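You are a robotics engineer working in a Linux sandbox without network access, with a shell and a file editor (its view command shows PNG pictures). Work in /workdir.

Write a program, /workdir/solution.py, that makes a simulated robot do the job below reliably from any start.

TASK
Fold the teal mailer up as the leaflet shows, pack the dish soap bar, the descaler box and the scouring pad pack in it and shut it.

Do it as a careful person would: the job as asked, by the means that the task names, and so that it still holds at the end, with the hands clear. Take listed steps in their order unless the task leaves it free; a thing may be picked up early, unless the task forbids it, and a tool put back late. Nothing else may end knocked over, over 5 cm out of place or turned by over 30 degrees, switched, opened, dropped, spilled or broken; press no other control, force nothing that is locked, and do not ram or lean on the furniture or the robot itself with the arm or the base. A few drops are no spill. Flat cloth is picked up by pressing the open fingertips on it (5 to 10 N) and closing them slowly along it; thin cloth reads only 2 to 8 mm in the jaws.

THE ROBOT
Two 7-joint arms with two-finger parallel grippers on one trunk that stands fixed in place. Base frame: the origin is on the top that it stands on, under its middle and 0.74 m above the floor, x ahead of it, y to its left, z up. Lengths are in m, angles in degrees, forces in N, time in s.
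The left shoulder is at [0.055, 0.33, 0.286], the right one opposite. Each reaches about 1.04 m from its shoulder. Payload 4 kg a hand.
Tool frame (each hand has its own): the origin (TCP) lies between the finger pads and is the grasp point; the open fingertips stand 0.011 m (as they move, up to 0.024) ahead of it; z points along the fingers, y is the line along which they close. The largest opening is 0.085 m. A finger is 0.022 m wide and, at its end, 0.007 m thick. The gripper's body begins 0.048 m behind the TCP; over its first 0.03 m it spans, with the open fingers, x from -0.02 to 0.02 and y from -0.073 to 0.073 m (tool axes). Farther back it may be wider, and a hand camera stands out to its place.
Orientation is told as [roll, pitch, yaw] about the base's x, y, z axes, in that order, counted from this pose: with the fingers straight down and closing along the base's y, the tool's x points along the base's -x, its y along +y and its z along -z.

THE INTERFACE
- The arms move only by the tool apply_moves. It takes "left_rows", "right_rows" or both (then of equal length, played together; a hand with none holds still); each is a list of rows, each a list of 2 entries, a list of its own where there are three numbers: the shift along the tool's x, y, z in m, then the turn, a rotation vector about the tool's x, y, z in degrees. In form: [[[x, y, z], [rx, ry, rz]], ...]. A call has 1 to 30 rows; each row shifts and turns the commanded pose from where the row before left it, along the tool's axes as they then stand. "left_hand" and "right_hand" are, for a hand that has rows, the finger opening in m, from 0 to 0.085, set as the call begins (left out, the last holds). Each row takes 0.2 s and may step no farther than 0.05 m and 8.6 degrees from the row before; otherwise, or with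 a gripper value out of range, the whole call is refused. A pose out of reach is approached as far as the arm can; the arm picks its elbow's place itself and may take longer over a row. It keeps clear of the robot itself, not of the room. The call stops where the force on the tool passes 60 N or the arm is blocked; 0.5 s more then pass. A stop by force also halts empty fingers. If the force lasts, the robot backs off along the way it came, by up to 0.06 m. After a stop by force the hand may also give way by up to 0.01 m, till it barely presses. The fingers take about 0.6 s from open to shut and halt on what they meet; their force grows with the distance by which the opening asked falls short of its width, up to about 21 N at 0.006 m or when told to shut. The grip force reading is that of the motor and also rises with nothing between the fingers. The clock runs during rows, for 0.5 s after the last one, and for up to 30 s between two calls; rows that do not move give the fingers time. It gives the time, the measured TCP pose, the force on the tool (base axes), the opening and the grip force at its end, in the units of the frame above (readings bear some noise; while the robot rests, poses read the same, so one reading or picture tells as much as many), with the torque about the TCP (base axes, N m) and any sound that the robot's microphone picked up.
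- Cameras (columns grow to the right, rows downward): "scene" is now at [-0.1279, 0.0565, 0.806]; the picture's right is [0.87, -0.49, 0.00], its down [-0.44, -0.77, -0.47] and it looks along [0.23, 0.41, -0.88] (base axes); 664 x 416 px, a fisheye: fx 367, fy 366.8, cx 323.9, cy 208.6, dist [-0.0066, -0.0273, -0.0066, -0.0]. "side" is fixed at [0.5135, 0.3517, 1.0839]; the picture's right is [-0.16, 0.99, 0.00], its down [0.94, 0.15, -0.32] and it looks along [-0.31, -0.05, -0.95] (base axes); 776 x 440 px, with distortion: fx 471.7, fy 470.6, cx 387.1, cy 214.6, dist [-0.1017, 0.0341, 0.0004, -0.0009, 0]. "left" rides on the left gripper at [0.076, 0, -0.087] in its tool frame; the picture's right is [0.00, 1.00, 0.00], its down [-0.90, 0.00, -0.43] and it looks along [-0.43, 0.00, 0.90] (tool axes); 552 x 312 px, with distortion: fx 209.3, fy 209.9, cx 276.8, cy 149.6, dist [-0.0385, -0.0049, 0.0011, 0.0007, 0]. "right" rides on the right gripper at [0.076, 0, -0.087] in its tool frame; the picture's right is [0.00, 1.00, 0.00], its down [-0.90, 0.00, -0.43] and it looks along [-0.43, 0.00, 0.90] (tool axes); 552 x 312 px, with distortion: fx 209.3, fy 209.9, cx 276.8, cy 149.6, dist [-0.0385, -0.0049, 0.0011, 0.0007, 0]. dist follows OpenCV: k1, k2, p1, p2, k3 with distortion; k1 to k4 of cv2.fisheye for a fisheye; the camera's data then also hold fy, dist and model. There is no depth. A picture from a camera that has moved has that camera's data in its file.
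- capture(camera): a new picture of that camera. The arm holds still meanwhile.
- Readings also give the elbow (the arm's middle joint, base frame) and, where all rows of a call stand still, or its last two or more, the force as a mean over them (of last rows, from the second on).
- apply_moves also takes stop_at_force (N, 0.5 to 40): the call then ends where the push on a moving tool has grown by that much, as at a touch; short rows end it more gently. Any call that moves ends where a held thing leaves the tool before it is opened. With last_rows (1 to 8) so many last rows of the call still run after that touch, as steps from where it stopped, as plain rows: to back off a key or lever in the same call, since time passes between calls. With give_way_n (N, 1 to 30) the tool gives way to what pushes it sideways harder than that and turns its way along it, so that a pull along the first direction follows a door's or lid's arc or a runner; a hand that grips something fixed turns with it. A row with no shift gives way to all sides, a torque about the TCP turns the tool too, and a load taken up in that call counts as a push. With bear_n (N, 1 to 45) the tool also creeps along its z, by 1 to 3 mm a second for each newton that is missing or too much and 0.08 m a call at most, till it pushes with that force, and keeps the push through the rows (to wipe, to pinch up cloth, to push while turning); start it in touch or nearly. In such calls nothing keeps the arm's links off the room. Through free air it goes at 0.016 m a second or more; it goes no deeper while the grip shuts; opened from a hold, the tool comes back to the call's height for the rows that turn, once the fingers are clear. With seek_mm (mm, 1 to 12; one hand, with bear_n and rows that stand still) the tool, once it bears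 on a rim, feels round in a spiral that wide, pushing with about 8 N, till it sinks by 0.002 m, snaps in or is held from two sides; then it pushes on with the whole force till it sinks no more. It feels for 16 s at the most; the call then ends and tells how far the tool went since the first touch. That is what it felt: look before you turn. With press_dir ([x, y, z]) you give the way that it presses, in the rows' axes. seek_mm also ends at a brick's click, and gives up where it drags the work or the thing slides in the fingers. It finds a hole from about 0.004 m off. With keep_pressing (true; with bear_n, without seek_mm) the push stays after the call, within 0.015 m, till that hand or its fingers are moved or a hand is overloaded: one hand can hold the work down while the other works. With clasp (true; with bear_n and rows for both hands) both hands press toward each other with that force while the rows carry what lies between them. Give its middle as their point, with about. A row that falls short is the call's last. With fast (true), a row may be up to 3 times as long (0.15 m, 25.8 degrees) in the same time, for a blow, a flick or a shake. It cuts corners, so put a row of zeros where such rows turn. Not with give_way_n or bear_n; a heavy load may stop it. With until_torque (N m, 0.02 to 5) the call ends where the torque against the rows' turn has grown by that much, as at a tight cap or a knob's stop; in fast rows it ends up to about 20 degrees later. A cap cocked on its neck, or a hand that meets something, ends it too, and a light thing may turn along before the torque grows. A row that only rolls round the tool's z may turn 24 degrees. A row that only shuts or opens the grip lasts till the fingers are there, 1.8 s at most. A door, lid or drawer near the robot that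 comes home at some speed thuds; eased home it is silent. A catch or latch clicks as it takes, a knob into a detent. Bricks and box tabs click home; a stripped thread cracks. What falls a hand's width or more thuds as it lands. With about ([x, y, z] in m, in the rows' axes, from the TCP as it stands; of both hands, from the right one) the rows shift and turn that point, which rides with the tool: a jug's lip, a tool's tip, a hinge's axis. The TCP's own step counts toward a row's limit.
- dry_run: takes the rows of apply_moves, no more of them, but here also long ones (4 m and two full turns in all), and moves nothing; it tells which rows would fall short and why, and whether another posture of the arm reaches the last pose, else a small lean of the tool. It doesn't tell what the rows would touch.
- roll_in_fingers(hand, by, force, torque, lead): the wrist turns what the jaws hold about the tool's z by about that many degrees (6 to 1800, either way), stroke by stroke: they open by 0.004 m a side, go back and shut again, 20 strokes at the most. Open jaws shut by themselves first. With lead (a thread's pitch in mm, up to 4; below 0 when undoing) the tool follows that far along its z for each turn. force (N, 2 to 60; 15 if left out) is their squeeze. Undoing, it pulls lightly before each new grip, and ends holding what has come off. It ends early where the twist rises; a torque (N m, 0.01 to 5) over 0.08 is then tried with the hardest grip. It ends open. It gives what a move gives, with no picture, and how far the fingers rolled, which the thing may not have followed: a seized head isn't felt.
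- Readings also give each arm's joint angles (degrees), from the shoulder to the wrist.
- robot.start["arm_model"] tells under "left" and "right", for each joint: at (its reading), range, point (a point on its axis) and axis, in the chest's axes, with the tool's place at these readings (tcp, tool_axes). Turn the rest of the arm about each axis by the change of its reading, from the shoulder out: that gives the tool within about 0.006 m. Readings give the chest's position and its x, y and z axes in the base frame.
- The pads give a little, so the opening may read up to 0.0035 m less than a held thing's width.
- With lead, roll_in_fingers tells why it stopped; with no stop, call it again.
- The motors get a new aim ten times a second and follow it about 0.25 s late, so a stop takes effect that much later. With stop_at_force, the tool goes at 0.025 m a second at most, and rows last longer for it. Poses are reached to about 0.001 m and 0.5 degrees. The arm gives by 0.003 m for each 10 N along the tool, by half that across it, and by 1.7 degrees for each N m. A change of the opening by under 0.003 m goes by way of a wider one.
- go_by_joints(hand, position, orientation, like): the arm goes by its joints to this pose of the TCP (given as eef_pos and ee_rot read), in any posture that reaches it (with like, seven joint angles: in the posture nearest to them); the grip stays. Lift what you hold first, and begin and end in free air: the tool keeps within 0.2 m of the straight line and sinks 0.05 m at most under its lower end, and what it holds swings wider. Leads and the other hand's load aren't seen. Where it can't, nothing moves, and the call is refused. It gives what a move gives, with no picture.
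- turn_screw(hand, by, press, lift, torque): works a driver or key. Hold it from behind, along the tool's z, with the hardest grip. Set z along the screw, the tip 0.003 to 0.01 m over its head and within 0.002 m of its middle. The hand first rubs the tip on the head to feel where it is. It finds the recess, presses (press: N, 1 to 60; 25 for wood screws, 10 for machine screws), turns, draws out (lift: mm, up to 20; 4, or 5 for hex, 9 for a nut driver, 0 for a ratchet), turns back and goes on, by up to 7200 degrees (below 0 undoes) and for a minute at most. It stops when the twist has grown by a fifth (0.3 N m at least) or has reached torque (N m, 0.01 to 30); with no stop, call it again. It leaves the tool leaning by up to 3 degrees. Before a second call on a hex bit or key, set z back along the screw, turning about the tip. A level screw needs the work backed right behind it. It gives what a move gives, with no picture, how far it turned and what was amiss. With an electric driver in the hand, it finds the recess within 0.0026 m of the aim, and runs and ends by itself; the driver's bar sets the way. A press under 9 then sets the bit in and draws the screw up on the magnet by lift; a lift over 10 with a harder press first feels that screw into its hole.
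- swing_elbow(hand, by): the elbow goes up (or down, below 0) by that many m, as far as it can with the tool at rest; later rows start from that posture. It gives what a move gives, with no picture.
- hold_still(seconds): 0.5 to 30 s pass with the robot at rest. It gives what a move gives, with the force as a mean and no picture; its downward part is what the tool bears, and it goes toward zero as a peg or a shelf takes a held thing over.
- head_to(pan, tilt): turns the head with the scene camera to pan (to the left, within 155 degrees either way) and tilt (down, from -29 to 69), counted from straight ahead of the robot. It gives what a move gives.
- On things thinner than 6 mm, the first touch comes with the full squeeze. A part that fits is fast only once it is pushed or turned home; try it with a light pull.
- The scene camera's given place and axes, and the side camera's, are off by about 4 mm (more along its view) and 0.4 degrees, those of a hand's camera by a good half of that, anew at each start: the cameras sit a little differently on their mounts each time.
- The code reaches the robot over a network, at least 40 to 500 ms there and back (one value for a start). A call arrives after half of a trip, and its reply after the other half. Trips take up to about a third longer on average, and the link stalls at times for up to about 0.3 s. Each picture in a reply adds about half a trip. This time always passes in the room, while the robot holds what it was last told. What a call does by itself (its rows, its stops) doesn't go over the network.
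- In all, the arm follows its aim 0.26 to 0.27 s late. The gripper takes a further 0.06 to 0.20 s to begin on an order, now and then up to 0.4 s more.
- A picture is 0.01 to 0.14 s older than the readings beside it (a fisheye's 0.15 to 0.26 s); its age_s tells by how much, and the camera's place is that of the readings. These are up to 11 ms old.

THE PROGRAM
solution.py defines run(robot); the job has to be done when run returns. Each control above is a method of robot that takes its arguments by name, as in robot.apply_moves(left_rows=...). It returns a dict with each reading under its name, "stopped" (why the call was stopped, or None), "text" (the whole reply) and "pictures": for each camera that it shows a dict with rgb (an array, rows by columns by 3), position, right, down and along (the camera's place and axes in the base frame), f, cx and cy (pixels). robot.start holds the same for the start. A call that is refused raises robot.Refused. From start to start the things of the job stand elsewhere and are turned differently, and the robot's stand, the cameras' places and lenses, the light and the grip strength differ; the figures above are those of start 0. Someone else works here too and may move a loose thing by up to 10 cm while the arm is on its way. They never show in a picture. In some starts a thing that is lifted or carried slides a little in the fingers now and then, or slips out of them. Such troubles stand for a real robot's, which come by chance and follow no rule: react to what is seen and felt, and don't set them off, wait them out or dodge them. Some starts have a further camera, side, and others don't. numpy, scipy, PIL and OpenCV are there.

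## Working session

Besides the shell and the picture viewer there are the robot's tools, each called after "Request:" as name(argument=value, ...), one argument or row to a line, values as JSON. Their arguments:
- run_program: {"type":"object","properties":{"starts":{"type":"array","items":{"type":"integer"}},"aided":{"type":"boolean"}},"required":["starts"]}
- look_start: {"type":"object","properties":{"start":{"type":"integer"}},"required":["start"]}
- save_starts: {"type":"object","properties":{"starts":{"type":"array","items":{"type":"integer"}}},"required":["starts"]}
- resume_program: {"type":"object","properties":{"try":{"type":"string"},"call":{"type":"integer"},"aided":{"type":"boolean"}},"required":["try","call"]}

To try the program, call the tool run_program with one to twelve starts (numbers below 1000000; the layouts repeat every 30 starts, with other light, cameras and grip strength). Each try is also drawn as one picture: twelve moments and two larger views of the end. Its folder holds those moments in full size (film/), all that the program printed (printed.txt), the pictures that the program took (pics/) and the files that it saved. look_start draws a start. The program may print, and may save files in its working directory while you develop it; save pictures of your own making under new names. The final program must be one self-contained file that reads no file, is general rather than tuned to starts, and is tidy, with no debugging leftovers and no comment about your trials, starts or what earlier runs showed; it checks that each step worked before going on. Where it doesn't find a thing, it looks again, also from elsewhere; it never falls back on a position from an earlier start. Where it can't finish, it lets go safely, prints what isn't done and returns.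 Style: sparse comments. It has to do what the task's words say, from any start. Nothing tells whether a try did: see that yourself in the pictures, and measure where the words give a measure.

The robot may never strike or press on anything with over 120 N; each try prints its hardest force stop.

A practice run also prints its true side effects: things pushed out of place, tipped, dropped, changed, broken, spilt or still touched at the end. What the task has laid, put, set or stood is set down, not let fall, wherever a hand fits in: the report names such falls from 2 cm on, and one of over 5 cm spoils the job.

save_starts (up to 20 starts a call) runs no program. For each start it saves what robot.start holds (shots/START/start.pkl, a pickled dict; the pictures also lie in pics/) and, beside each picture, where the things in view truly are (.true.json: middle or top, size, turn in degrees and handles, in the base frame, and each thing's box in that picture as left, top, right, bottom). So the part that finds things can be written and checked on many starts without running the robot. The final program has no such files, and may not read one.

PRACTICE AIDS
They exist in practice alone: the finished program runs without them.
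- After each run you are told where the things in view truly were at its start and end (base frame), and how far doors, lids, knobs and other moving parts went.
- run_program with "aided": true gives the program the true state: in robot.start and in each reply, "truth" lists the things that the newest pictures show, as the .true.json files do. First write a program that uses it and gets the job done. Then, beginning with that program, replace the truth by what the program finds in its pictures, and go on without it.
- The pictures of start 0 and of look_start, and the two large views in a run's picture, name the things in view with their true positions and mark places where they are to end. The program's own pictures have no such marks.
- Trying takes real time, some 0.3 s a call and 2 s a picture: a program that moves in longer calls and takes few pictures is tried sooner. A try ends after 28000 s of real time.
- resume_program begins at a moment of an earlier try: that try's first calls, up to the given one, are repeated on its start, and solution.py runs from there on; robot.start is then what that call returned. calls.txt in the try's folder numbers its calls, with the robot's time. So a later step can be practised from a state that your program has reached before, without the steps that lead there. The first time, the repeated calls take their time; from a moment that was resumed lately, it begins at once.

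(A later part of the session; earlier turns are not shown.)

```bash
cd /workdir; cat src/b_plan.py
```

```text
# ---------------------------------------------------------------- where to work

ORIGIN = (0, 0, 0)
POSTS = np.array([[0, 0, 0], [0.06, 0.33, 0], [0.06, -0.33, 0]])
HANDLES = np.array([hand_at((u, -52.5, 38), (lean, 0), camera)
                    for u, lean in ((-45, -28), (-45, 0), (45, 0), (45, 28)) for camera in (0, 180)])
GRIPS = [(hand, hold) for hand in HANDS for hold in HANDLES]
MOVES = [(axis, way) for axis in (1, 2, 3) for way in (1, -1)]
REGRIP = 25
Plan = namedtuple("Plan", "cost hand picks hold legs", defaults=[None] * 4)


def pointing(points):
    leans = [(0, 0)] + [(lean * cos(a), lean * sin(a)) for lean in (18, 36) for a in range(0, 360, 45)]
    choices = [(point, lean, camera) for point in points for lean in leans for camera in range(0, 360, 90)]
    return hand_at(*map(np.array, zip(*choices)))


def pressing(points, shapes):
    """Ways to hold the mailer down on one of these points, clear of it in all these shapes."""
    holds, swept = pointing(points), np.vstack([Mailer(ORIGIN, folds).cloud() for folds in shapes])
    return holds[clearance_to_points(apply(holds, HAND[:, :3]), swept) > 0.008]


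def thinned(path, count=7):
    return path[np.union1d(np.linspace(0, len(path) - 1, count).round().astype(int), path[:, 2, 3].argmin())]


def cramped(room):
    return np.where(room > 0, 2500 * np.maximum(0.025 - room, 0), np.inf)


def spread(cost, toll):
    """Least cost of sliding the mailer to each place of a grid, for each hand and grip."""
    while True:
        nearer = np.min([np.roll(cost, way, axis) for axis, way in MOVES], 0)
        better = np.minimum(cost, np.minimum(nearer, cost.min(0) + REGRIP) + toll)
        if (better == cost).all():
            return cost
        cost = better


def legs_to(cost, node):
    """The cheapest way to a node as (grip, cells) legs."""
    legs = [(node[0], [node[1:]])]
    while True:
        nearer = min((tuple((node + way * np.eye(4, dtype=int)[axis]) % cost.shape) for axis, way in MOVES),
                     key=cost.__getitem__)
        regripped = (cost[(slice(None), *node[1:])].argmin(), *node[1:])
        if min(cost[nearer], cost[regripped] + REGRIP) >= cost[node]:
            return [leg for leg in legs if len(leg[1]) > 1]
        node = nearer if cost[nearer] <= cost[regripped] + REGRIP else regripped
        if node[0] != legs[0][0]:
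            legs.insert(0, (node[0], []))
        legs[0][1].insert(0, node[1:])


class Bench:
    """Keeps track of what lies where, and brings the mailer and the hands into place for a step."""

    def __init__(self, robot):
        self.robot, self.arms = robot, Arms(robot)
        self.mailer = self.table = self.holder = self.hold = self.worker = self.wanted = None
        self.things, self.packed, self.cleared, self.failed, self.walls = {}, {}, set(), [], np.zeros((0, 3))

    def clutter(self, but=None):
        return np.vstack([self.walls] + [thing.cloud() for name, thing in self.things.items() if name != but])

    def obstacles(self, but=None):
        return np.vstack([self.mailer.cloud(), self.clutter(but)])

    def on_table(self, points):
        return -(points[..., :2] @ self.table[:, :2].T + self.table[:, 2]).max(-1)

    def beyond(self, points):
        return points[..., :2] @ self.table[0, :2] + self.table[0, 2]

    def make_way(self, hand, spheres):
        """Takes an idle arm clear of these spheres."""
        arms, points = self.arms, self.obstacles()
        if clearance(arms.spheres(hand)[:, :3], spheres) > 0.075:
            return
        side = np.sign(SHOULDER[hand][1])
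        spots = np.array([(x, side * y, z) for x in (250, 350, 450, 550) for y in range(50, 700, 100) for z in (250, 380)])
        poses = hand_at(spots, (0, 0), heading(spots / 1000 - SHOULDER[hand]))[:, None]
        centres, room = (x[:, 0] for x in arm_shape(hand, poses))
        gaps = np.min([clearance(centres, np.vstack([spheres, arms.spheres(other(hand))])),
                       clearance_to_points(centres, points)], 0)
        merit = np.minimum(gaps, 0.15) - 0.1 * norm(poses[:, 0, :3, 3] - arms.pose(hand)[:3, 3])
        arms.travel(hand, poses[np.argmax(np.where(room > 0.02, merit, -9))], points)

    def stand_back(self, hand):
        """Points a hand's camera at the mailer, and gets the free arms out of the head's line of sight."""
        arms, points = self.arms, self.obstacles()
        poses = (self.mailer.frame @ pointing([(0, 30, 40)]) @ frame([0, 0, -0.25]))[:, None]
        sight = np.linspace([*self.mailer.at(0, 30, 60), 0.12], [0, 0, 0.8, 0], 12)
        if self.holder is None:
            self.make_way(other(hand), sight)
        centres, room = (x[:, 0] for x in arm_shape(hand, poses))
        room = np.min([room, clearance(centres, arms.spheres(other(hand))) - 0.02, clearance_to_points(centres, points) - 0.03], 0)
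        cost = cramped(room) - 1000 * np.minimum(clearance(centres, sight), 0.04) + np.abs(posture(hand, poses)[:, 0] - arms.joints(hand)).max(-1) / 4
        arms.travel(hand, poses[cost.argmin()], points)

    def come(self, hand, path, but=None):
        if self.holder == hand:
            self.let_go()
        if self.holder is None:
            self.make_way(other(hand), as_spheres(arm_shape(hand, thinned(path))[0]).reshape(-1, 4))
        self.worker = hand
        self.arms.travel(hand, path, self.obstacles(but))

    def confirm(self):
        expected = self.mailer
        self.see()
        if self.holder and norm((self.mailer.frame @ self.hold - self.arms.pose(self.holder))[:3, 3]) > 0.012:
            self.hold = np.linalg.inv(self.mailer.frame) @ self.arms.pose(self.holder)
        if self.mailer.distance(expected.place) > 0.03:
            raise Trouble("the mailer is not where it was")

    def reach(self, hand, path, grip=0):
        """Brings a hand to the start of a path in the mailer's frame."""
        self.come(hand, self.mailer.frame @ path)
        self.confirm()
        self.arms.approach(hand, self.mailer.frame @ path[0], grip)

    def trace(self, hand, path, *pace, **options):
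        return self.arms.follow(hand, self.mailer.frame @ path, *pace, **options)

    def release(self, hand):
        arms = self.arms
        if arms.holds(hand):
            if arms.opening(hand) > 0.03:
                arms.feel(hand, -arms.aim[hand][2, 3] * UP, 3, 0.004)
            arms.ease(hand)
            arms.wait(hand, 3, np.clip(arms.opening(hand) + 0.015, 0.04, 0.085))
            arms.back_off(hand, 0.062)
        arms.leave(hand, self.obstacles())

    def let_go(self):
        hand, self.holder, self.hold = self.holder, None, None
        if hand:
            self.release(hand)

    def grip_card(self, hand):
        self.arms.wait(hand, 4, 0)
        if not 0.0015 < self.arms.opening(hand) < 0.006:
            raise Trouble("the fingers did not get hold of the card")

    def reseat(self, hand):
        self.arms.wait(hand, 2, 0.008)
        self.grip_card(hand)

    def pinch(self, hand, path, aside=(0, 0, 0)):
        """Takes hold of card from its edge; aside is where that edge may be off the grip's plane."""
        above = frame(aside) @ path[0] @ frame([[0, 0, -0.058], [0, 0, -0.015]])
        self.reach(hand, np.vstack([above, path]), 0.075)
        self.trace(hand, [above[1], path[0]])
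        self.grip_card(hand)

    def take_handle(self, hand, hold, places):
        if self.holder != hand or not np.allclose(self.hold, hold):
            self.let_go()
            self.pinch(hand, np.linalg.inv(self.mailer.frame) @ lying(places) @ hold, (0, -0.011, 0))
            self.holder, self.hold = hand, hold
            self.mailer = self.mailer.bent({"front": 90})

    def hold_down(self, hand, hold):
        self.let_go()
        self.reach(hand, frame([0.008 * UP]) @ hold)
        self.holder, self.hold = hand, hold
        self.arms.wait(hand, 10, bear_n=30, keep_pressing=True, press_dir=(-hold[2, :3]).tolist())
        if self.arms.force(hand)[2] < 15:
            raise Trouble("the hand does not bear on the mailer")

    def carry(self, hand, hold, places):
        places = vec(*places.T[:2], np.unwrap(places[:, 2], period=360))
        places = np.vstack([places[:1]] * 2 + [places] + [places[-1:]] * 2).repeat(3, 0)
        places = np.vstack([places[0], uniform_filter1d(places, 9, axis=0)[5:-4]])
        if self.holder != hand:
            self.let_go()
        some = places[np.linspace(0, len(places) - 1, 12).astype(int)]
        swept = np.vstack([self.mailer.moved(place).cloud()[::3] for place in some])
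        self.make_way(other(hand), np.vstack([as_spheres(arm_shape(hand, lying(some) @ hold)[0]).reshape(-1, 4), vec(*swept.T, 0)]))
        self.take_handle(hand, hold, places)
        self.arms.follow(hand, lying(places) @ hold, 0.02, 8)
        self.mailer = self.mailer.moved(places[-1])
        self.reseat(hand)

    def drag(self, place):
        """Slides the flat blank under a fingertip. It follows only in part."""
        arms, way = self.arms, (place - self.mailer.place) * [1, 1, 0]
        way = unit(way) * min(1.4 * norm(way), 0.11)
        holds = frame(-0.02 * unit(way) @ self.mailer.axes) @ pointing([(0, 20, 11)])
        paths = frame([0 * way, way]) @ self.mailer.frame @ holds[:, None]
        cost = np.array([cramped(arm_shape(hand, paths)[1].min(-1)) + 20 * holds[:, 2, 2] for hand in HANDS])
        h, i = np.unravel_index(cost.argmin(), cost.shape)
        self.let_go()
        self.reach(HANDS[h], holds[i][None])
        arms.wait(HANDS[h], 8, bear_n=15, press_dir=(-holds[i, 2, :3]).tolist())
        arms.shift(HANDS[h], way, 0.004, bear_n=15, press_dir=(-holds[i, 2, :3]).tolist())
        self.stand_back(HANDS[h])
        self.see()

    def room_at(self, places, shapes=({},)):
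        """How far the mailer, in these shapes, would be from the robot's posts, the table's edge and each other thing."""
        own = np.vstack([self.mailer.bent(folds).moved(ORIGIN).cloud(above=-1) for folds in shapes])
        into = np.linalg.inv(lying(places))

        def gap(own, points):
            return cKDTree(own * [1, 1, 0]).query(apply(into, points[points[:, 2] < 0.01]), distance_upper_bound=0.1)[0].min(-1, initial=0.1)

        return np.array([gap(own[own[:, 2] > 0.008], POSTS) - 0.065, self.footing(places, 70, (10, 45)), gap(own, self.walls) - 0.015]
                        + [gap(own, thing.cloud()) - 0.012 for thing in self.things.values()])

    def footing(self, places, u, vs):
        return self.on_table(apply(lying(places), np.array([(s * u, v, 0) for s in (1, -1) for v in vs]) / 1000)).min(-1)

    def free_places(self):
        """A grid of places through the present one, and how much room the mailer has in each."""
        (x, y, yaw), pitch = self.mailer.place, 0.025 - 0.001 * len(self.failed)
        xs, ys = (at + pitch * np.arange(min((low - at) // pitch, -2), max((high - at) // pitch, 2) + 1)
                  for at, low, high in ((x, 0.1, 0.5), (y, -0.48, 0.15)))
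        places = vec(*np.meshgrid(xs, ys, yaw + np.linspace(0, 360, 30 + len(self.failed), False), indexing="ij"))
        here = (np.abs(xs - x).argmin(), np.abs(ys - y).argmin(), 0)
        room = self.room_at(places)
        escape = 0.008 - 0.2 * self.mailer.distance(places)
        room = np.min([np.maximum(gap, np.minimum(gap - gap[here] + escape, 0.005)) for gap in room], 0)
        room[[0, -1]] = room[:, [0, -1]] = -1
        return places, room, here

    def sliding_costs(self, flat):
        places, room, here = self.free_places()
        cost, toll = np.full((2, len(GRIPS)) + room.shape, np.inf, np.float32)
        for i, (hand, hold) in enumerate(GRIPS):
            cost[i][here] = 0 if self.holder == hand and np.allclose(self.hold, hold) else REGRIP
            if flat:
                toll[i, ..., 0] = 1 + cramped(room[..., 0]) / 20
            else:
                poses = (lying(places[room > 0]) @ hold)[:, None]
                q = posture(hand, poses)
                spare = np.where((np.abs(q[..., 4]) < 120) & (q[..., 5] > 15), arm_shape(hand, poses)[1], -1)[:, 0]
                toll[i][room > 0] = 1 + cramped(np.minimum(spare, room[room > 0])) / 20
        return places, spread(cost, toll), here

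    def arm_along(self, hand, path):
        """As arm_shape, but the fingertips may sink below the table's top only beyond its front edge."""
        centres, room = arm_shape(hand, path)
        tips = path[..., :3, 3] + TIP * path[..., :3, 2]
        return centres, np.where(tips[..., 2] < -0.004, np.minimum(room, 2 * (self.beyond(tips) - 0.022)), room)

    def plan(self, stages, holds=None, shapes=({},), suits=None, hands=HANDS, flat=False):
        """Finds where a hand can follow one path of each stage while the other has one of the holds.

        The shapes are the folds that the mailer goes through.
        """
        places, cost, here = self.sliding_costs(flat)
        fits = np.isfinite(cost.min(0)) & (suits(places) if suits else self.footing(places, 82, [-20]) > 0)
        fits[fits] = self.room_at(places[fits], shapes)[0] > 0
        cells, best, clutter = np.argwhere(fits), Plan(np.inf), self.clutter()
        if not len(cells):
            return best
        frames, fares = lying(places[tuple(cells.T)]), cost[(slice(None), *cells.T)] + 10 * (cells != here).any(-1)
        dislike = sum(25 * (mailer.distance(places[tuple(cells.T)]) < 0.05) for mailer in self.failed[1:])
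        if holds is HANDLES:
            fares = [fares[[grip[0] != hand for grip in GRIPS]] for hand in hands]
        else:
            fares = [fares.min(0, keepdims=True) * (cells != here).any(-1)] * len(hands)
        fares = np.array(fares) + dislike
        rough = [np.min([np.max([self.arm_along(hand, frames[:, None] @ thinned(path, 5))[1].min(-1) for path in stage], 0)
                         for stage in stages], 0) for hand in hands]
        bounds = np.min(fares, 1) + cramped(np.array(rough))
        for h, c in zip(*np.unravel_index(np.argsort(bounds, None)[:1500], bounds.shape)):
            if bounds[h, c] >= best.cost - 3:
                break
            hand, cell = hands[h], tuple(cells[c])
            arms = [[self.arm_along(hand, frames[c] @ path) for path in stage] for stage in stages]
            picks = [np.argmax([min(spare.min(), 0.025) for _, spare in stage]) for stage in arms]
            centres, spare = map(np.concatenate, zip(*(stage[i] for stage, i in zip(arms, picks))))
            totals = fares[h][:, c] + cramped(min(spare.min(), clearance_to_points(centres, clutter).min() + 0.005))
            if holds is not None and totals.min() < best.cost:
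                holding, spare = (x[:, 0] for x in arm_shape(other(hand), (frames[c] @ holds)[:, None]))
                spare = [spare, clearance(holding, as_spheres(centres[::2]).reshape(-1, 4)), clearance_to_points(holding, clutter),
                         self.on_table(holding[:, 0]) + np.where(holds[:, 2, 3] > 0.04, 1, -0.01)]
                totals = totals + cramped(np.min(spare, 0)) + 20 * (1 + holds[:, 2, 2])
            if totals.min() < best.cost:
                i = totals.argmin()
                grip = HANDS.index(other(hand)) * len(HANDLES) + i if holds is HANDLES else cost[(slice(None), *cell)].argmin()
                legs = [(*GRIPS[g], places[tuple(np.transpose(leg))]) for g, leg in legs_to(cost, (grip, *cell))]
                best = Plan(totals[i], hand, picks, None if holds is None else holds[i], legs)
        return best

    def set_up(self, stages, holds=None, *terms, flat=False, **more):
        """Slides the mailer as planned. Tells the working hand, the number of its path in each stage, and the other's hold."""
        for _ in range(8):
            plan = self.plan(stages, holds, *terms, flat=flat, **more)
            if plan.cost == np.inf:
                raise NoRoom("no place where the hands can do the step")
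            if not (flat and plan.legs):
                break
            self.drag(plan.legs[-1][2][-1])
        else:
            raise Trouble("the blank does not follow the finger")
        for leg in plan.legs:
            self.carry(*leg)
        if holds is HANDLES:
            self.take_handle(other(plan.hand), plan.hold, [self.mailer.place])
        return plan.hand, plan.picks, plan.hold

    def haul_path(self, hand, starts, ends, but):
        """The lowest good way for a held thing from one of these poses to its partner, and that pair's number."""
        points, t = self.obstacles(but), np.linspace(0, 1, 25)[:, None]
        low = points[self.on_table(points) > 0]
        vias = vec(*np.meshgrid(np.arange(0.1, 0.75, 0.1), np.arange(-0.4, 0.65, 0.1)), 0).reshape(-1, 1, 3)
        ways = []
        for i, (a, b) in enumerate(zip(starts, ends)):
            line = (1 - t) ** 2 * a[:3, 3] + 2 * t * (1 - t) * vias + t ** 2 * b[:3, 3]
            below = np.where(norm(line[..., None, :2] - low[:, :2]) < 0.095, low[:, 2], 0).max(-1, initial=0)
            line[..., 2] = a[2, 3] + below + 0.015
            paths = frame(line, a[:3, :3] @ rot(turn_between(a, b) * t))
            centres, room = arm_shape(hand, paths)
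            cost = (cramped(np.minimum(room, clearance_to_points(centres, points, 4)).min(-1)) + 300 * below.mean(-1)
                    + 30 * norm(np.diff(line, axis=1)).sum(-1) + 600 * np.maximum(0.06 - self.on_table(line), 0).mean(-1))
            ways.append((cost.min() + 100 * (1 + a[2, 2]), i, np.array([a, *paths[cost.argmin()], b])))
        cost, i, path = min(ways, default=(np.inf, None, None))
        return (i, path) if cost < np.inf else (None, None)
```

```bash
cd /workdir; cat src/c_steps.py
```

```text
# ---------------------------------------------------------------- the steps, as poses in the mailer's frame

def panel(name, folds):
    return Mailer(ORIGIN, folds).frames()[name]


def pushing(out, aside, tilt, turn, w, z, lean, high=0):
    """Shut fingers that lean towards the heading out and push the other way with their narrow side, so high above the tip."""
    way, across = vec(cos(out), sin(out)), np.abs(vec(sin(out), cos(out)))
    return hand_at((*(w * way + aside * across), z), lean * way + tilt * across, out + turn, (-0.011 * cos(turn), 0, TIP - high / 1000))


def wall_path(sv, lean, *style):
    """Pushes the front or back wall far past square, and lets it come back. The front one is first scooped up."""
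    def arc(fold):
        return 52.5 + 57 * cos(fold) + 1.5 * sin(fold), 1.5 + 57 * sin(fold) - 1.5 * cos(fold), np.interp(fold, [50, 100, 140], leans)

    leans = (max(20, lean), lean, lean) if sv < 0 else (55, 35, lean)
    rise = [arc(a) for a in range(50, 95, 10)]
    if sv < 0:
        rise = [(145, 30, 35, 16), (145, -8, 35, 16), (123, -9, 35, 16)]
        rise += [(52.5 + 70.5 * cos(a), 72 * sin(a), max(35 - a / 3, lean), 16) for a in range(0, 95, 10)]
    return [np.array([pushing(90 * sv, *style, *stop) for stop in stops])
            for stops in (rise + [arc(a) for a in range(100, 141, 8)], map(arc, (125, 110, 90, 70, 55)))]


def swung(u, camera, fold, r):
    return hand_at((u, 52.5 + r * cos(fold), 1.5 + r * sin(fold)), (0, np.interp(fold, [60, 90, 150], [30, 0, -24])), camera)


def back_path(u, camera):
    """Scoops the overhanging tuck up, lifts it and swings it over the front."""
    under = hand_at([(u, v, z) for v, z in ((305, 8), (305, -20), (286, -20), (278, 0), (268, 45), (262, 60))],
                    (0, 35), camera, (0, -0.03 * cos(camera), 0.019))
    return (under, np.array([swung(u, camera, a, 199) for a in range(25, 91, 13)]),
            np.array([swung(u, camera, a, 205) for a in np.linspace(90, 138, 7)]))


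def ear_path(s, sv, ear, wall, give, camera):
    """Pushes an ear in, far past square so that it springs back to square, and withdraws."""
    def pose(fold, r=37, z=28, out=0):
        tilt, aside = np.interp(fold, [0, 40, 90, 150], [wall, 89, 89, give]), sv * np.interp(fold, [0, 60, 90, 140], [12, 0, 0, -8])
        normal = vec(s * sin(fold), sv * cos(fold), 0)
        point = vec(s * (90 + out + r * cos(fold)), sv * (52.5 + z * cos(tilt) / sin(tilt) - r * sin(fold)), z)
        return poke(point + 1.5 * normal, normal, (58 * s * cos(aside), 58 * sin(aside)), camera)

    return (np.array([pose(ear - 22, 42, out=45), pose(ear - 22, 42)] + [pose(a) for a in np.linspace(ear - 5, 160, 15)]),
            np.array([pose(110), pose(75), pose(75, out=70)]))


def side_path(s, turn):
    """Reaches under a side's raised end, stands the outer wall up, rolls the inner one in and withdraws."""
    def pull(w, z, lean):
        return hand_at((s * w, -10, z), (s * lean, -14), 90 - 90 * s + turn, (0.011 * cos(turn), 0, TIP))

    rise = [(w, z, 35, 16) for w, z in ((265, 45), (265, 28), (238, 28), (236, 38), (229, 56), (220, 73), (206, 91), (190, 105))]
    stand = [(w, z, 30) for w, z in ((160, 100), (135, 86), (112, 91), (93.4, 93.5))]
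    stand = [pushing(90 - 90 * s, -15, 0, turn, *stop) for stop in rise + stand]
    roll = [pull(*p) for p in ((104, 110, 15), (80, 114, 8), (62, 100, 0), (48, 80, 0), (54, 58, 0), (65, 38, -4),
                               (76, 30, -7), (79, 28, -8))]
    return tuple(map(np.array, (stand, roll, [roll[5], roll[4], pull(52, 80, 0), pull(60, 115, 0)])))


def upright_paths(s):
    """Ways to push the back wall upright from behind."""
    return np.array([[poke((s * 48, v, 55), vec(0, 1, 0), (0, 40), camera) for v in (115, 52.5)] for camera in (90, 0, 180)])


def ear_holds(s):
    """Pinches of an open back ear, which keep the back wall upright while a fingertip bears on the flat side."""
    return np.array([hand_at((118 * s, 52.5, 4.5 + 11 * sin(lean)), (lean * s, 0), 90 - 90 * s) for lean in (40, 45)])


def lock_path(s):
    """Straddles the half rolled side with open fingers and goes down over it."""
    return np.array([hand_at((s * w, -4, z), (s * lean, lean / 4 - 12), 270, (0, -s * 0.025, 0.021))
                     for w, z, lean in ((175, 56, 38), (140, 56, 38), (97, 56, 30), (97, 50, 10), (115, 36, 0), (115, 14, 0))])


def tuck_grip(lid, tuck, u, slant, camera, back=86):
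    place = frame((u / 1000, 0.247, 0), rot([0, 0, -slant]))
    return panel("tuck", {"back": back, "lid": lid, "tuck": tuck}) @ place @ hand_at(ORIGIN, (0, 90), camera)


def open_path(lid, tuck, *grip):
    """Takes the upright lid over backwards by its tuck, which creases that, and lets both come to rest."""
    return (np.array([tuck_grip(*folds, *grip) for folds in np.linspace((lid, tuck), (-105, 132), 20)]),
            np.array([tuck_grip(*folds, *grip) for folds in np.linspace((-105, 132), (-58, 72), 7)]))


def wing_path(s, lid, camera):
    def pose(fold, r=46):
        normal = vec(s * sin(fold), 0, -cos(fold))
        return poke(vec(s * (82 + r * cos(fold)), 185, r * sin(fold)) + 1.5 * normal, normal, (s * 50, 20), camera)

    sheet = panel("lid", {"back": 86, "lid": lid})
    return (sheet @ np.array([pose(-20, 90), pose(-40, 62)] + [pose(a) for a in np.linspace(-20, 166, 16)]),
            sheet @ np.array([pose(130), pose(100), pose(75, 50), pose(65, 90)]))


def shut_path(lid, tuck, camera, width=0.06):
    """Open fingers ride on the lid's front corner and lead the tuck in; then the rear one presses the lid home."""
    def on(name, v, lid, tuck=0):
        return 1000 * apply(panel(name, {"back": 87, "lid": lid, "tuck": tuck}), [[0.03, v / 1000, -0.0015]])[0]

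    def finger(rear):
        return (0, (1 if rear else -1) * -cos(camera) * (width / 2 + 0.001), 0.019)

    def astride(lid, tuck):
        front = on("tuck", 269, lid, tuck)
        rear = on("lid", 227 + 42 * cos(tuck) - np.sqrt((1000 * width) ** 2 - (42 * sin(tuck)) ** 2), lid)
        return hand_at(front, (0, min(40, -heading((rear - front)[1:]))), camera, finger(False))

    half = max(35, lid + 3)
    bending = [(lid + (half - lid) * t, tuck + (112 - tuck) * sin(90 * t)) for t in np.linspace(0, 1, 7)]
    lead = [astride(*folds) for folds in [(lid - 15, tuck), *bending, *np.linspace((half, 112), (63, 110), 4)[1:]]]
    press = [hand_at(on("lid", v, lid), (0, lean), camera, finger(True))
             for v, lid, lean in ((168, 68, -8), (176, 68, 10), (176, 69, 33), (176, 80, 22), (176, 90, 11), (176, 96, 9))]
    return np.array([frame([0, 0.02 * (lid < 0), 0.03]) @ lead[0], *lead]), np.array(press)


GRASPS = np.array([hand_at((-0.4 * lean, 0, 3 + 11 * abs(sin(lean))), (lean, 0), 0, (0, 0, 0.022))
                   for lean in (0, 7, -7, 14, -14, 24, -24, 35, -35, 45, -45)])
HOVER = frame([0, 0, -0.08])


def side_folds(s, *angles):
    return {(name, s): angle for name, angle in zip(("side", "top", "inner"), angles)}


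class Job(Bench):
    def push_wall(self, hand, push, withdraw, sv):
        self.reach(hand, push)
        self.trace(hand, push, 0.01)
        self.arms.wait(hand, 20, bear_n=14, press_dir=(vec(0, -sv * sin(35), -cos(35)) @ push[-1, :3, :3]).tolist())
        self.note("over", "scene")
        self.trace(hand, withdraw)

    def raise_front(self):
        paths = [wall_path(-1, lean, 35 * s, tilt * s, turn) for lean, tilt in ((0, 0), (0, 20), (28, 0), (28, 15))
                 for s in (1, -1) for turn in (0, 180)]
        shapes = [{"front": a} for a in range(10, 150, 15)]
        hand, (pick,), hold = self.set_up([[np.vstack(path) for path in paths]], pressing([(-65, 38, 3), (65, 38, 3)], shapes),
                                          shapes, lambda places: True, flat=True)
        self.hold_down(other(hand), hold)
        self.push_wall(hand, *paths[pick], -1)

    def raise_back(self):
        arms, folds = self.arms, self.mailer.folds
        grips = [(u, camera) for u in (0, -45, 45) for camera in (0, 180)]
        pushes = [wall_path(1, 0, u, tilt, 0) for u, tilt in ((0, 0), (-45, 0), (45, 0), (-45, -20), (45, 20))]
        shapes = [{"front": 86, "back": a, "lid": 10} for a in range(2, 150, 8)]
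        holds = pressing([(-158, 0, 3), (158, 0, 3)], shapes)
        hand, picks, hold = self.set_up(
            [[np.vstack(back_path(*grip)) for grip in grips], [np.vstack(path) for path in pushes]], holds, shapes,
            lambda places: self.beyond(apply(lying(places), [(-0.055, 0.262, 0), (0.055, 0.262, 0)])).min(-1) > 0)
        (u, camera), (under, lift, over) = grips[picks[0]], back_path(*grips[picks[0]])
        self.hold_down(other(hand), hold)
        if folds["back"] < 58:
            if folds["back"] + folds["lid"] < 20:
                self.reach(hand, np.vstack([under, lift, over]), 0.06)
                if not self.trace(hand, under[1:3], 0.004, stop_at_force=6):
                    raise Trouble("no way under the tuck")
                self.trace(hand, under[3:], 0.01)
                self.grip_card(hand)
            else:
                lift = lift[-1:]
                self.pinch(hand, np.vstack([[tuck_grip(folds["lid"], folds["tuck"], u, 0, camera, folds["back"])], over]))
            self.trace(hand, [*lift, *over], 0.03, 5)
            arms.wait(hand, 8)
            self.note("pulled", "scene")
            self.trace(hand, over[::-1], 0.02)
            arms.wait(hand, 3, 0.04)
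            arms.back_off(hand, 0.062)
            self.mailer = self.mailer.bent({"back": 72, "lid": 5, "tuck": -7})
        self.push_wall(hand, *pushes[picks[1]], 1)

    def set_up_held(self, *stages, shapes=({},)):
        hand, picks, _ = self.set_up([[np.vstack(path) for path in stage] for stage in stages], HANDLES, shapes)
        return hand, [stage[i] for stage, i in zip(stages, picks)]

    def fold_ears(self, s):
        back, front = (min(self.mailer.folds[name, s], -10) for name in ("back ear", "front ear"))
        hand, paths = self.set_up_held([ear_path(s, 1, back, self.mailer.folds["back"], 82, camera) for camera in (270, 90)],
                                       [ear_path(s, -1, front, 90, 90, 270)])
        for name, (push, withdraw) in zip(("back ear", "front ear"), paths):
            if self.mailer.folds[name, s] < 60:
                self.reach(hand, push)
                self.trace(hand, push, 0.015, 8)
                self.arms.wait(hand, 8)
                self.trace(hand, withdraw, 0.02)
                self.mailer = self.mailer.bent({(name, s): 90})

    def roll_side(self, s):
        hand, ((stand, roll, withdraw),) = self.set_up_held([side_path(s, turn) for turn in (0, 180)], shapes=[{("side", s): 10}])
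        self.reach(hand, np.vstack([stand, roll]))
        level = np.linalg.inv(self.mailer.frame) @ self.arms.aim[self.holder]
        self.trace(hand, stand[:2], 0.01)
        edge = frame([-s * 0.0934, 0, 0])
        self.trace(self.holder, [edge @ frame(ORIGIN, rot([0, -7 * s, 0])) @ np.linalg.inv(edge) @ level] * 2, angle=2)
        self.note("tilted", hand)
        self.trace(hand, stand[2:3], 0.01)
        self.trace(self.holder, [level], angle=2)
        self.trace(hand, stand[3:8], 0.01)
        self.note("lifted", "scene")
        self.trace(hand, stand[8:], 0.01)
        self.arms.wait(hand, 5)
        self.note("stood", "scene")
        self.trace(hand, roll, 0.01, 4)
        self.arms.wait(hand, 8)
        self.note("rolled", hand)
        self.trace(hand, withdraw)

    def hold_by_ear(self, hand, hold):
        self.let_go()
        self.pinch(hand, [hold], (0, 0.009, 0))
        self.holder, self.hold = hand, hold
        self.mailer = self.mailer.bent({"back": 90})
        for grip in (0.008, 0):
            self.arms.wait(hand, 7, grip, bear_n=14, keep_pressing=True, press_dir=(-hold[2, :3]).tolist())

    def lock_side(self, s):
        """The tabs latch only with the back wall upright, and until one side is locked it takes a hand to keep it so."""
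        arms, lock, uprights = self.arms, lock_path(s), upright_paths(s)
        if self.mailer.folds["back ear", -s] < 45 and len(self.failed) % 3 < 2:
            hand, _, hold = self.set_up([[lock]], ear_holds(-s))
            self.hold_by_ear(other(hand), hold)
        else:
            hand, (pick, _), _ = self.set_up([uprights, [lock]], HANDLES)
            self.reach(hand, uprights[pick])
            self.trace(hand, uprights[pick], 0.006)
            arms.wait(hand)
            self.trace(hand, uprights[pick, :1])
            self.mailer = self.mailer.bent({"back": 86})
        self.reach(hand, lock, 0.05)
        self.trace(hand, lock[1:-1], 0.01, 4)
        arms.wait(hand, 4, 0.018)
        clicks = arms.clicks
        self.trace(hand, lock[-1:], 0.005)
        for push, grip in ((6, None), (6, 0.008), (18, None), (32, None), (43, None)):
            arms.wait(hand, 10, grip, bear_n=push)
            self.note("g%.1f z%.1f" % (arms.opening(hand) * 1000, arms.pose(hand)[2, 3] * 1000 - 24), *["scene"][:grip is not None])
            if arms.clicks > clicks or push > 6 and arms.opening(hand) > 0.0105:
                break
        arms.wait(hand, 3, 0.025)
        arms.ease(hand)
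        arms.back_off(hand, 0.08)

    def awkwardness(self, s):
        """What it would cost to begin with this side."""
        rolling = self.plan([[np.vstack(side_path(s, turn)) for turn in (0, 180)]], HANDLES, [{("side", s): 10}])
        return min(rolling.cost, 500) + min(self.plan([[lock_path(s)]], ear_holds(-s)).cost, 500)

    def open_lid(self):
        arms, folds = self.arms, self.mailer.folds
        paths = [open_path(folds["lid"], folds["tuck"], u, slant, camera)
                 for u, slant in ((-45, -20), (0, 0), (45, 20)) for camera in (0, 180)]
        hand, ((over, back),) = self.set_up_held(paths, shapes=[{"lid": -100, "tuck": 100}])
        self.pinch(hand, np.vstack([over, back]))
        self.trace(hand, over)
        arms.wait(hand, 10)
        self.trace(hand, back)
        arms.wait(hand, 3, 0.05)
        arms.back_off(hand, 0.062)

    def ways_to_take(self, hand, name, lean=90):
        """The poses in which a hand can take a thing, and the grasp that each is."""
        holds = np.repeat(GRASPS[-GRASPS[:, 2, 2] > cos(lean)], 2, 0)
        poses = lying(self.things[name].place + vec(0, 0, np.resize([0, 180], len(holds)))) @ holds
        fits = self.room_to_grasp(hand, poses, name) > 0
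        return poses[fits], holds[fits]

    def room_to_grasp(self, hand, poses, name):
        points = self.obstacles(name)
        centres, room = arm_shape(hand, np.stack([poses @ HOVER, poses], -3))
        tips = clearance_to_points(apply(poses, [(0, 0.033, 0.01), (0, -0.033, 0.01)]), points)
        return np.min([room.min(-1), clearance_to_points(centres, points, 4).min(-1), tips], 0)

    def find_again(self, hand, name, tolerance):
        """Tells how a thing, seen from near by, is displaced from where it was thought to be."""
        expected = self.things[name].place
        moved = self.see_thing(hand, name).place - expected
        moved[2] = wrap(2 * moved[2]) / 2
        if norm(moved * [1, 1, 0.001]) > tolerance:
            raise Trouble(f"the {name} is not where it was")
        return lying(expected + moved) @ np.linalg.inv(lying(expected))

    def take(self, hand, name, path):
        """Picks a thing up and carries it along a path."""
        arms = self.arms
        self.come(hand, np.array([path[0] @ HOVER, *path]))
        arms.approach(hand, path[0] @ HOVER, 0.066)
        pose = self.find_again(hand, name, 0.02) @ path[0]
        arms.follow(hand, [pose @ frame([0, 0, -0.03])], 0.02)
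        arms.follow(hand, [pose], 0.005, stop_at_force=5)
        if arms.aim[hand][2, 3] > pose[2, 3] + 0.005:
            raise Trouble(f"the fingers met something above the {name}")
        arms.wait(hand, 4, 0)
        if abs(arms.opening(hand) - GOODS[name][1]) > 0.008:
            raise Trouble(f"the fingers did not get hold of the {name}")
        arms.shift(hand, 0.012 * UP)
        arms.follow(hand, path[1:-1], 0.03, 8)

    def set_down(self, hand, name, pose):
        arms = self.arms
        arms.follow(hand, [frame(-0.004 * UP) @ pose], 0.002, stop_at_force=3)
        if not arms.holds(hand):
            raise Trouble(f"the {name} slipped out of the fingers")
        arms.wait(hand, 3, arms.opening(hand) + 0.013)
        arms.back_off(hand, 0.1)

    def rake(self, name):
        """Slides a thing that no hand can grasp to where one can."""
        thing, points, ways = self.things[name], self.obstacles(name), []
        taken = cKDTree(np.vstack([self.mailer.cloud(above=-1), self.clutter(name)]))
        for side, length in np.ndindex(4, 5):
            out = vec(cos(90 * side), sin(90 * side), 0)
            way = lying(thing.place)[:3, :3] @ out * -(0.06 + 0.04 * length)
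            swept = np.vstack([thing.cloud() + way * t for t in (0.25, 0.5, 0.75, 1)])
            free = min(taken.query(swept)[0].min() - 0.012, norm(swept[:, None] - POSTS).min() - 0.055, self.on_table(thing.cloud() + way).min())
            grasps = lying(thing.place + way + [0 * UP, 180 * UP])[:, None] @ GRASPS
            awkward = np.min([cramped(self.room_to_grasp(hand, grasps, name)) + 300 * GRASPS[:, 2, 2] for hand in HANDS])
            starts = lying(thing.place) @ pointing([out * (500 * thing.size + 7) + 3 * UP])[1 - side % 2::2]
            starts[:, 2, 3] += np.abs(starts[:, 2, :2]) @ [0.011, 0.005]
            starts[:, :3, 3] += np.outer(0.022 * np.minimum(starts[:, :3, 2] @ unit(way), 0), unit(way))
            paths = frame([-0.01 * unit(way), way]) @ starts[:, None]
            for hand in HANDS:
                centres, room = arm_shape(hand, paths)
                cost = cramped(np.minimum(np.minimum(room, clearance_to_points(centres, points)).min(-1), free)) + 20 * starts[:, 2, 2]
                ways.append((cost.min() + awkward + 3 * length, hand, paths[cost.argmin()]))
        cost, hand, path = min(ways, key=lambda way: way[0])
        if cost == np.inf:
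            raise NoRoom(f"no way to take the {name}")
        self.let_go()
        self.come(hand, path)
        self.find_again(hand, name, 0.006)
        self.arms.approach(hand, frame(0.025 * UP) @ path[0])
        self.arms.follow(hand, path, 0.005, stop_at_force=6)

    def move_aside(self, name):
        """Lays a thing where it is out of the mailer's way and easy to take."""
        self.let_go()
        thing = self.things[name]
        spots = vec(*np.meshgrid(np.arange(0, 0.7, 0.03), np.arange(-0.2, 0.7, 0.03), range(0, 360, 30))).reshape(-1, 3)
        taken = np.vstack([self.mailer.cloud(above=-1), self.clutter(name)])
        spots = spots[(self.on_table(spots) > 0.07) & (cKDTree(taken[:, :2]).query(spots[:, :2])[0] > 0.08)]
        spots = spots[np.max([self.room_to_grasp(hand, lying(spots + turn * UP) @ GRASPS[0], name) for hand in HANDS for turn in (0, 180)], 0) > 0.02]
        merit = -norm(spots[:, :2] - (0.3, 0)) if name == self.wanted else np.minimum(norm((spots - self.mailer.place)[:, :2]), 0.6)
        spots = spots[np.argsort(0.2 * norm((spots - thing.place)[:, :2]) - merit)]
        for hand in HANDS:
            for start, hold in zip(*self.ways_to_take(hand, name)):
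                fits = spots[self.room_to_grasp(hand, lying(spots) @ hold, name) > 0.015][:60:5]
                i, path = self.haul_path(hand, [start] * len(fits), lying(fits) @ hold, name)
                if path is not None:
                    self.take(hand, name, path)
                    self.set_down(hand, name, path[-1])
                    self.things[name] = Thing(fits[i], thing.size)
                    return self.cleared.add(name)
        self.rake(name)

    def pack(self, name):
        arms, thing, self.wanted = self.arms, self.things[name], name
        spot = frame([0, 0, 0.003 + sum(good.size[2] for good in self.packed.values())], rot([0, 0, -90]))
        ways = {hand: self.ways_to_take(hand, name, 25) for hand in HANDS}
        for hand in sorted(HANDS, key=lambda h: ways[h][0][:, 2, 2].min(initial=0)):
            starts, holds = ways[hand]
            if len(holds):
                self.set_up([[frame([0.1 * UP, 0 * UP]) @ end for end in spot @ holds]], hands=[hand])
                i, path = self.haul_path(hand, starts, self.mailer.frame @ spot @ holds, name)
                if path is not None:
                    break
        else:
            return self.move_aside(name)
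        self.let_go()
        self.take(hand, name, path)
        self.see()
        end = spot @ frame([-self.see_held(hand, name, holds[i]), 0, 0]) @ holds[i]
        for v in (0, -0.003, 0.003, -0.006, 0.006):
            self.trace(hand, [frame([0, v, 0.085 - spot[2, 3]]) @ end] * 2)
            self.trace(hand, [frame([0, v, 0.004]) @ end], 0.004, stop_at_force=3)
            if arms.aim[hand][2, 3] < end[2, 3] + 0.015:
                break
        else:
            arms.follow(hand, path[-2:0:-1], 0.03, 8)
            raise Trouble(f"the {name} does not go into the mailer")
        arms.shift(hand, self.mailer.axes @ [0, 0.005, 0.001], 0.002)
        self.set_down(hand, name, self.mailer.frame @ frame([0, v + 0.005, 0]) @ end)
        self.packed[name] = self.things.pop(name)

    def fold_wing(self, s):
        lid, tuck = self.mailer.folds["lid"], self.mailer.folds["tuck"]
        paths = [wing_path(s, lid, camera) for camera in (0, 180)]
        holds = np.array([tuck_grip(lid, tuck, -s * 35, -s * slant, camera) for slant in (0, 15, 28) for camera in (0, 180)])
        hand, (pick,), hold = self.set_up([[np.vstack(path) for path in paths]], holds)
        push, withdraw = paths[pick]
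        self.let_go()
        self.pinch(other(hand), [hold])
        self.holder, self.hold = other(hand), hold
        self.reach(hand, push)
        self.trace(hand, push, 0.012, 8)
        self.arms.wait(hand, 10)
        self.trace(hand, withdraw, 0.02)

    def shut(self):
        arms, lid, tuck = self.arms, self.mailer.folds["lid"], self.mailer.folds["tuck"]
        paths = [shut_path(lid, tuck, camera) for camera in (0, 180)]
        if lid > 55 and tuck > 85:
            paths = [(press[2] @ frame([[0, 0, -0.02], ORIGIN]), press[2:]) for _, press in paths]
        stay = (lambda places: self.mailer.distance(places) < 0.001) if lid > 0 else None
        hand, (pick,), _ = self.set_up([[np.vstack(path) for path in paths]], suits=stay)
        lead, press = paths[pick]
        self.let_go()
        self.reach(hand, np.vstack([lead, press]), 0.06)
        self.trace(hand, lead, 0.008, 3)
        arms.wait(hand, 8)
        self.note("led", hand)
        self.trace(hand, press[:-3], 0.004, 4)
        self.note("turned", hand)
        self.trace(hand, press[-3:], 0.003, stop_at_force=10)
        arms.wait(hand, 15, bear_n=14)
        self.note("pressed %.4f" % (arms.pose(hand)[2, 3] - TIP), hand)
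        arms.ease(hand)
        arms.shift(hand, 0.05 * UP, 0.006)

    def make_room(self):
        """Takes the nearest of the goods away from the mailer, or from the one that is to be packed."""
        names = self.things.keys() & GOODS.keys() - self.cleared - {self.wanted}
        if not names:
            raise Trouble("there is no room for it")
        cloud = cKDTree(self.things[self.wanted].cloud() if self.wanted in self.things else self.mailer.cloud(above=-1))
        self.move_aside(min(names, key=lambda name: cloud.query(self.things[name].cloud())[0].min()))

    def do(self, what, act, done, *outcomes):
        """Acts and looks, till the step is done. The outcomes are the folds that may result, the wanted one first."""
        self.doing, self.failed = what, []
        for _ in range(7):
            try:
                try:
                    act()
                    self.mailer = self.mailer.bent(outcomes[0] if outcomes else {})
                except NoRoom:
                    self.make_room()
            except Trouble as trouble:
                print(f"{what}: {trouble}")
                self.release(self.worker)
                self.let_go()
            self.survey(outcomes)
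            if done(self.mailer.folds):
                return
            self.failed.append(self.mailer)
        raise Trouble("it failed again and again")

    def work(self):
        self.do("raising the front wall", self.raise_front, lambda folds: folds["front"] > 72,
                {"front": 84}, {"front": 45}, {"front": 0})
        self.do("raising the back wall", self.raise_back, lambda folds: folds["back"] > 68,
                *({"back": back, "lid": back / 20, "tuck": -back / 10} for back in (80, 45, 0)))
        for s in sorted((1, -1), key=self.awkwardness):
            ears = ("back ear", s), ("front ear", s)
            flat, rolled, locked = side_folds(s, 0, 0, 0), side_folds(s, 50, 35, 70), side_folds(s, 90, 80, 100)
            self.do("folding the ears in", lambda: self.fold_ears(s), lambda folds: min(map(folds.get, ears)) > 60,
                    *(dict(zip(ears, angles)) for angles in ((90, 90), (90, 0), (0, 90), (0, 0))))
            self.do("rolling a side", lambda: self.roll_side(s), lambda folds: folds["side", s] > 30,
                    rolled, side_folds(s, 0, 0, 45), flat)
            self.do("locking a side", lambda: self.lock_side(s), lambda folds: folds["side", s] > 78, locked, rolled)
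        self.do("creasing the tuck", self.open_lid, lambda folds: folds["lid"] < -35 and folds["tuck"] > 50,
                {"lid": -55, "tuck": 71}, {"lid": -20, "tuck": 30}, {"lid": 4, "tuck": -8})
        for name in GOODS:
            self.do(f"packing the {name}", lambda: self.pack(name), lambda folds: name in self.packed)
        for s in (1, -1):
            self.do("folding a wing in", lambda: self.fold_wing(s), lambda folds: folds["wing", s] > 75,
                    {("wing", s): 92}, {("wing", s): 45}, {("wing", s): 0})
        self.do("shutting the lid", self.shut, lambda folds: folds["lid"] > 85 and folds["tuck"] > 75,
                *({"lid": lid, "tuck": tuck} for lid, tuck in ((92, 87), (62, 106), (46, 62), (22, 74), (-55, 71))))
```

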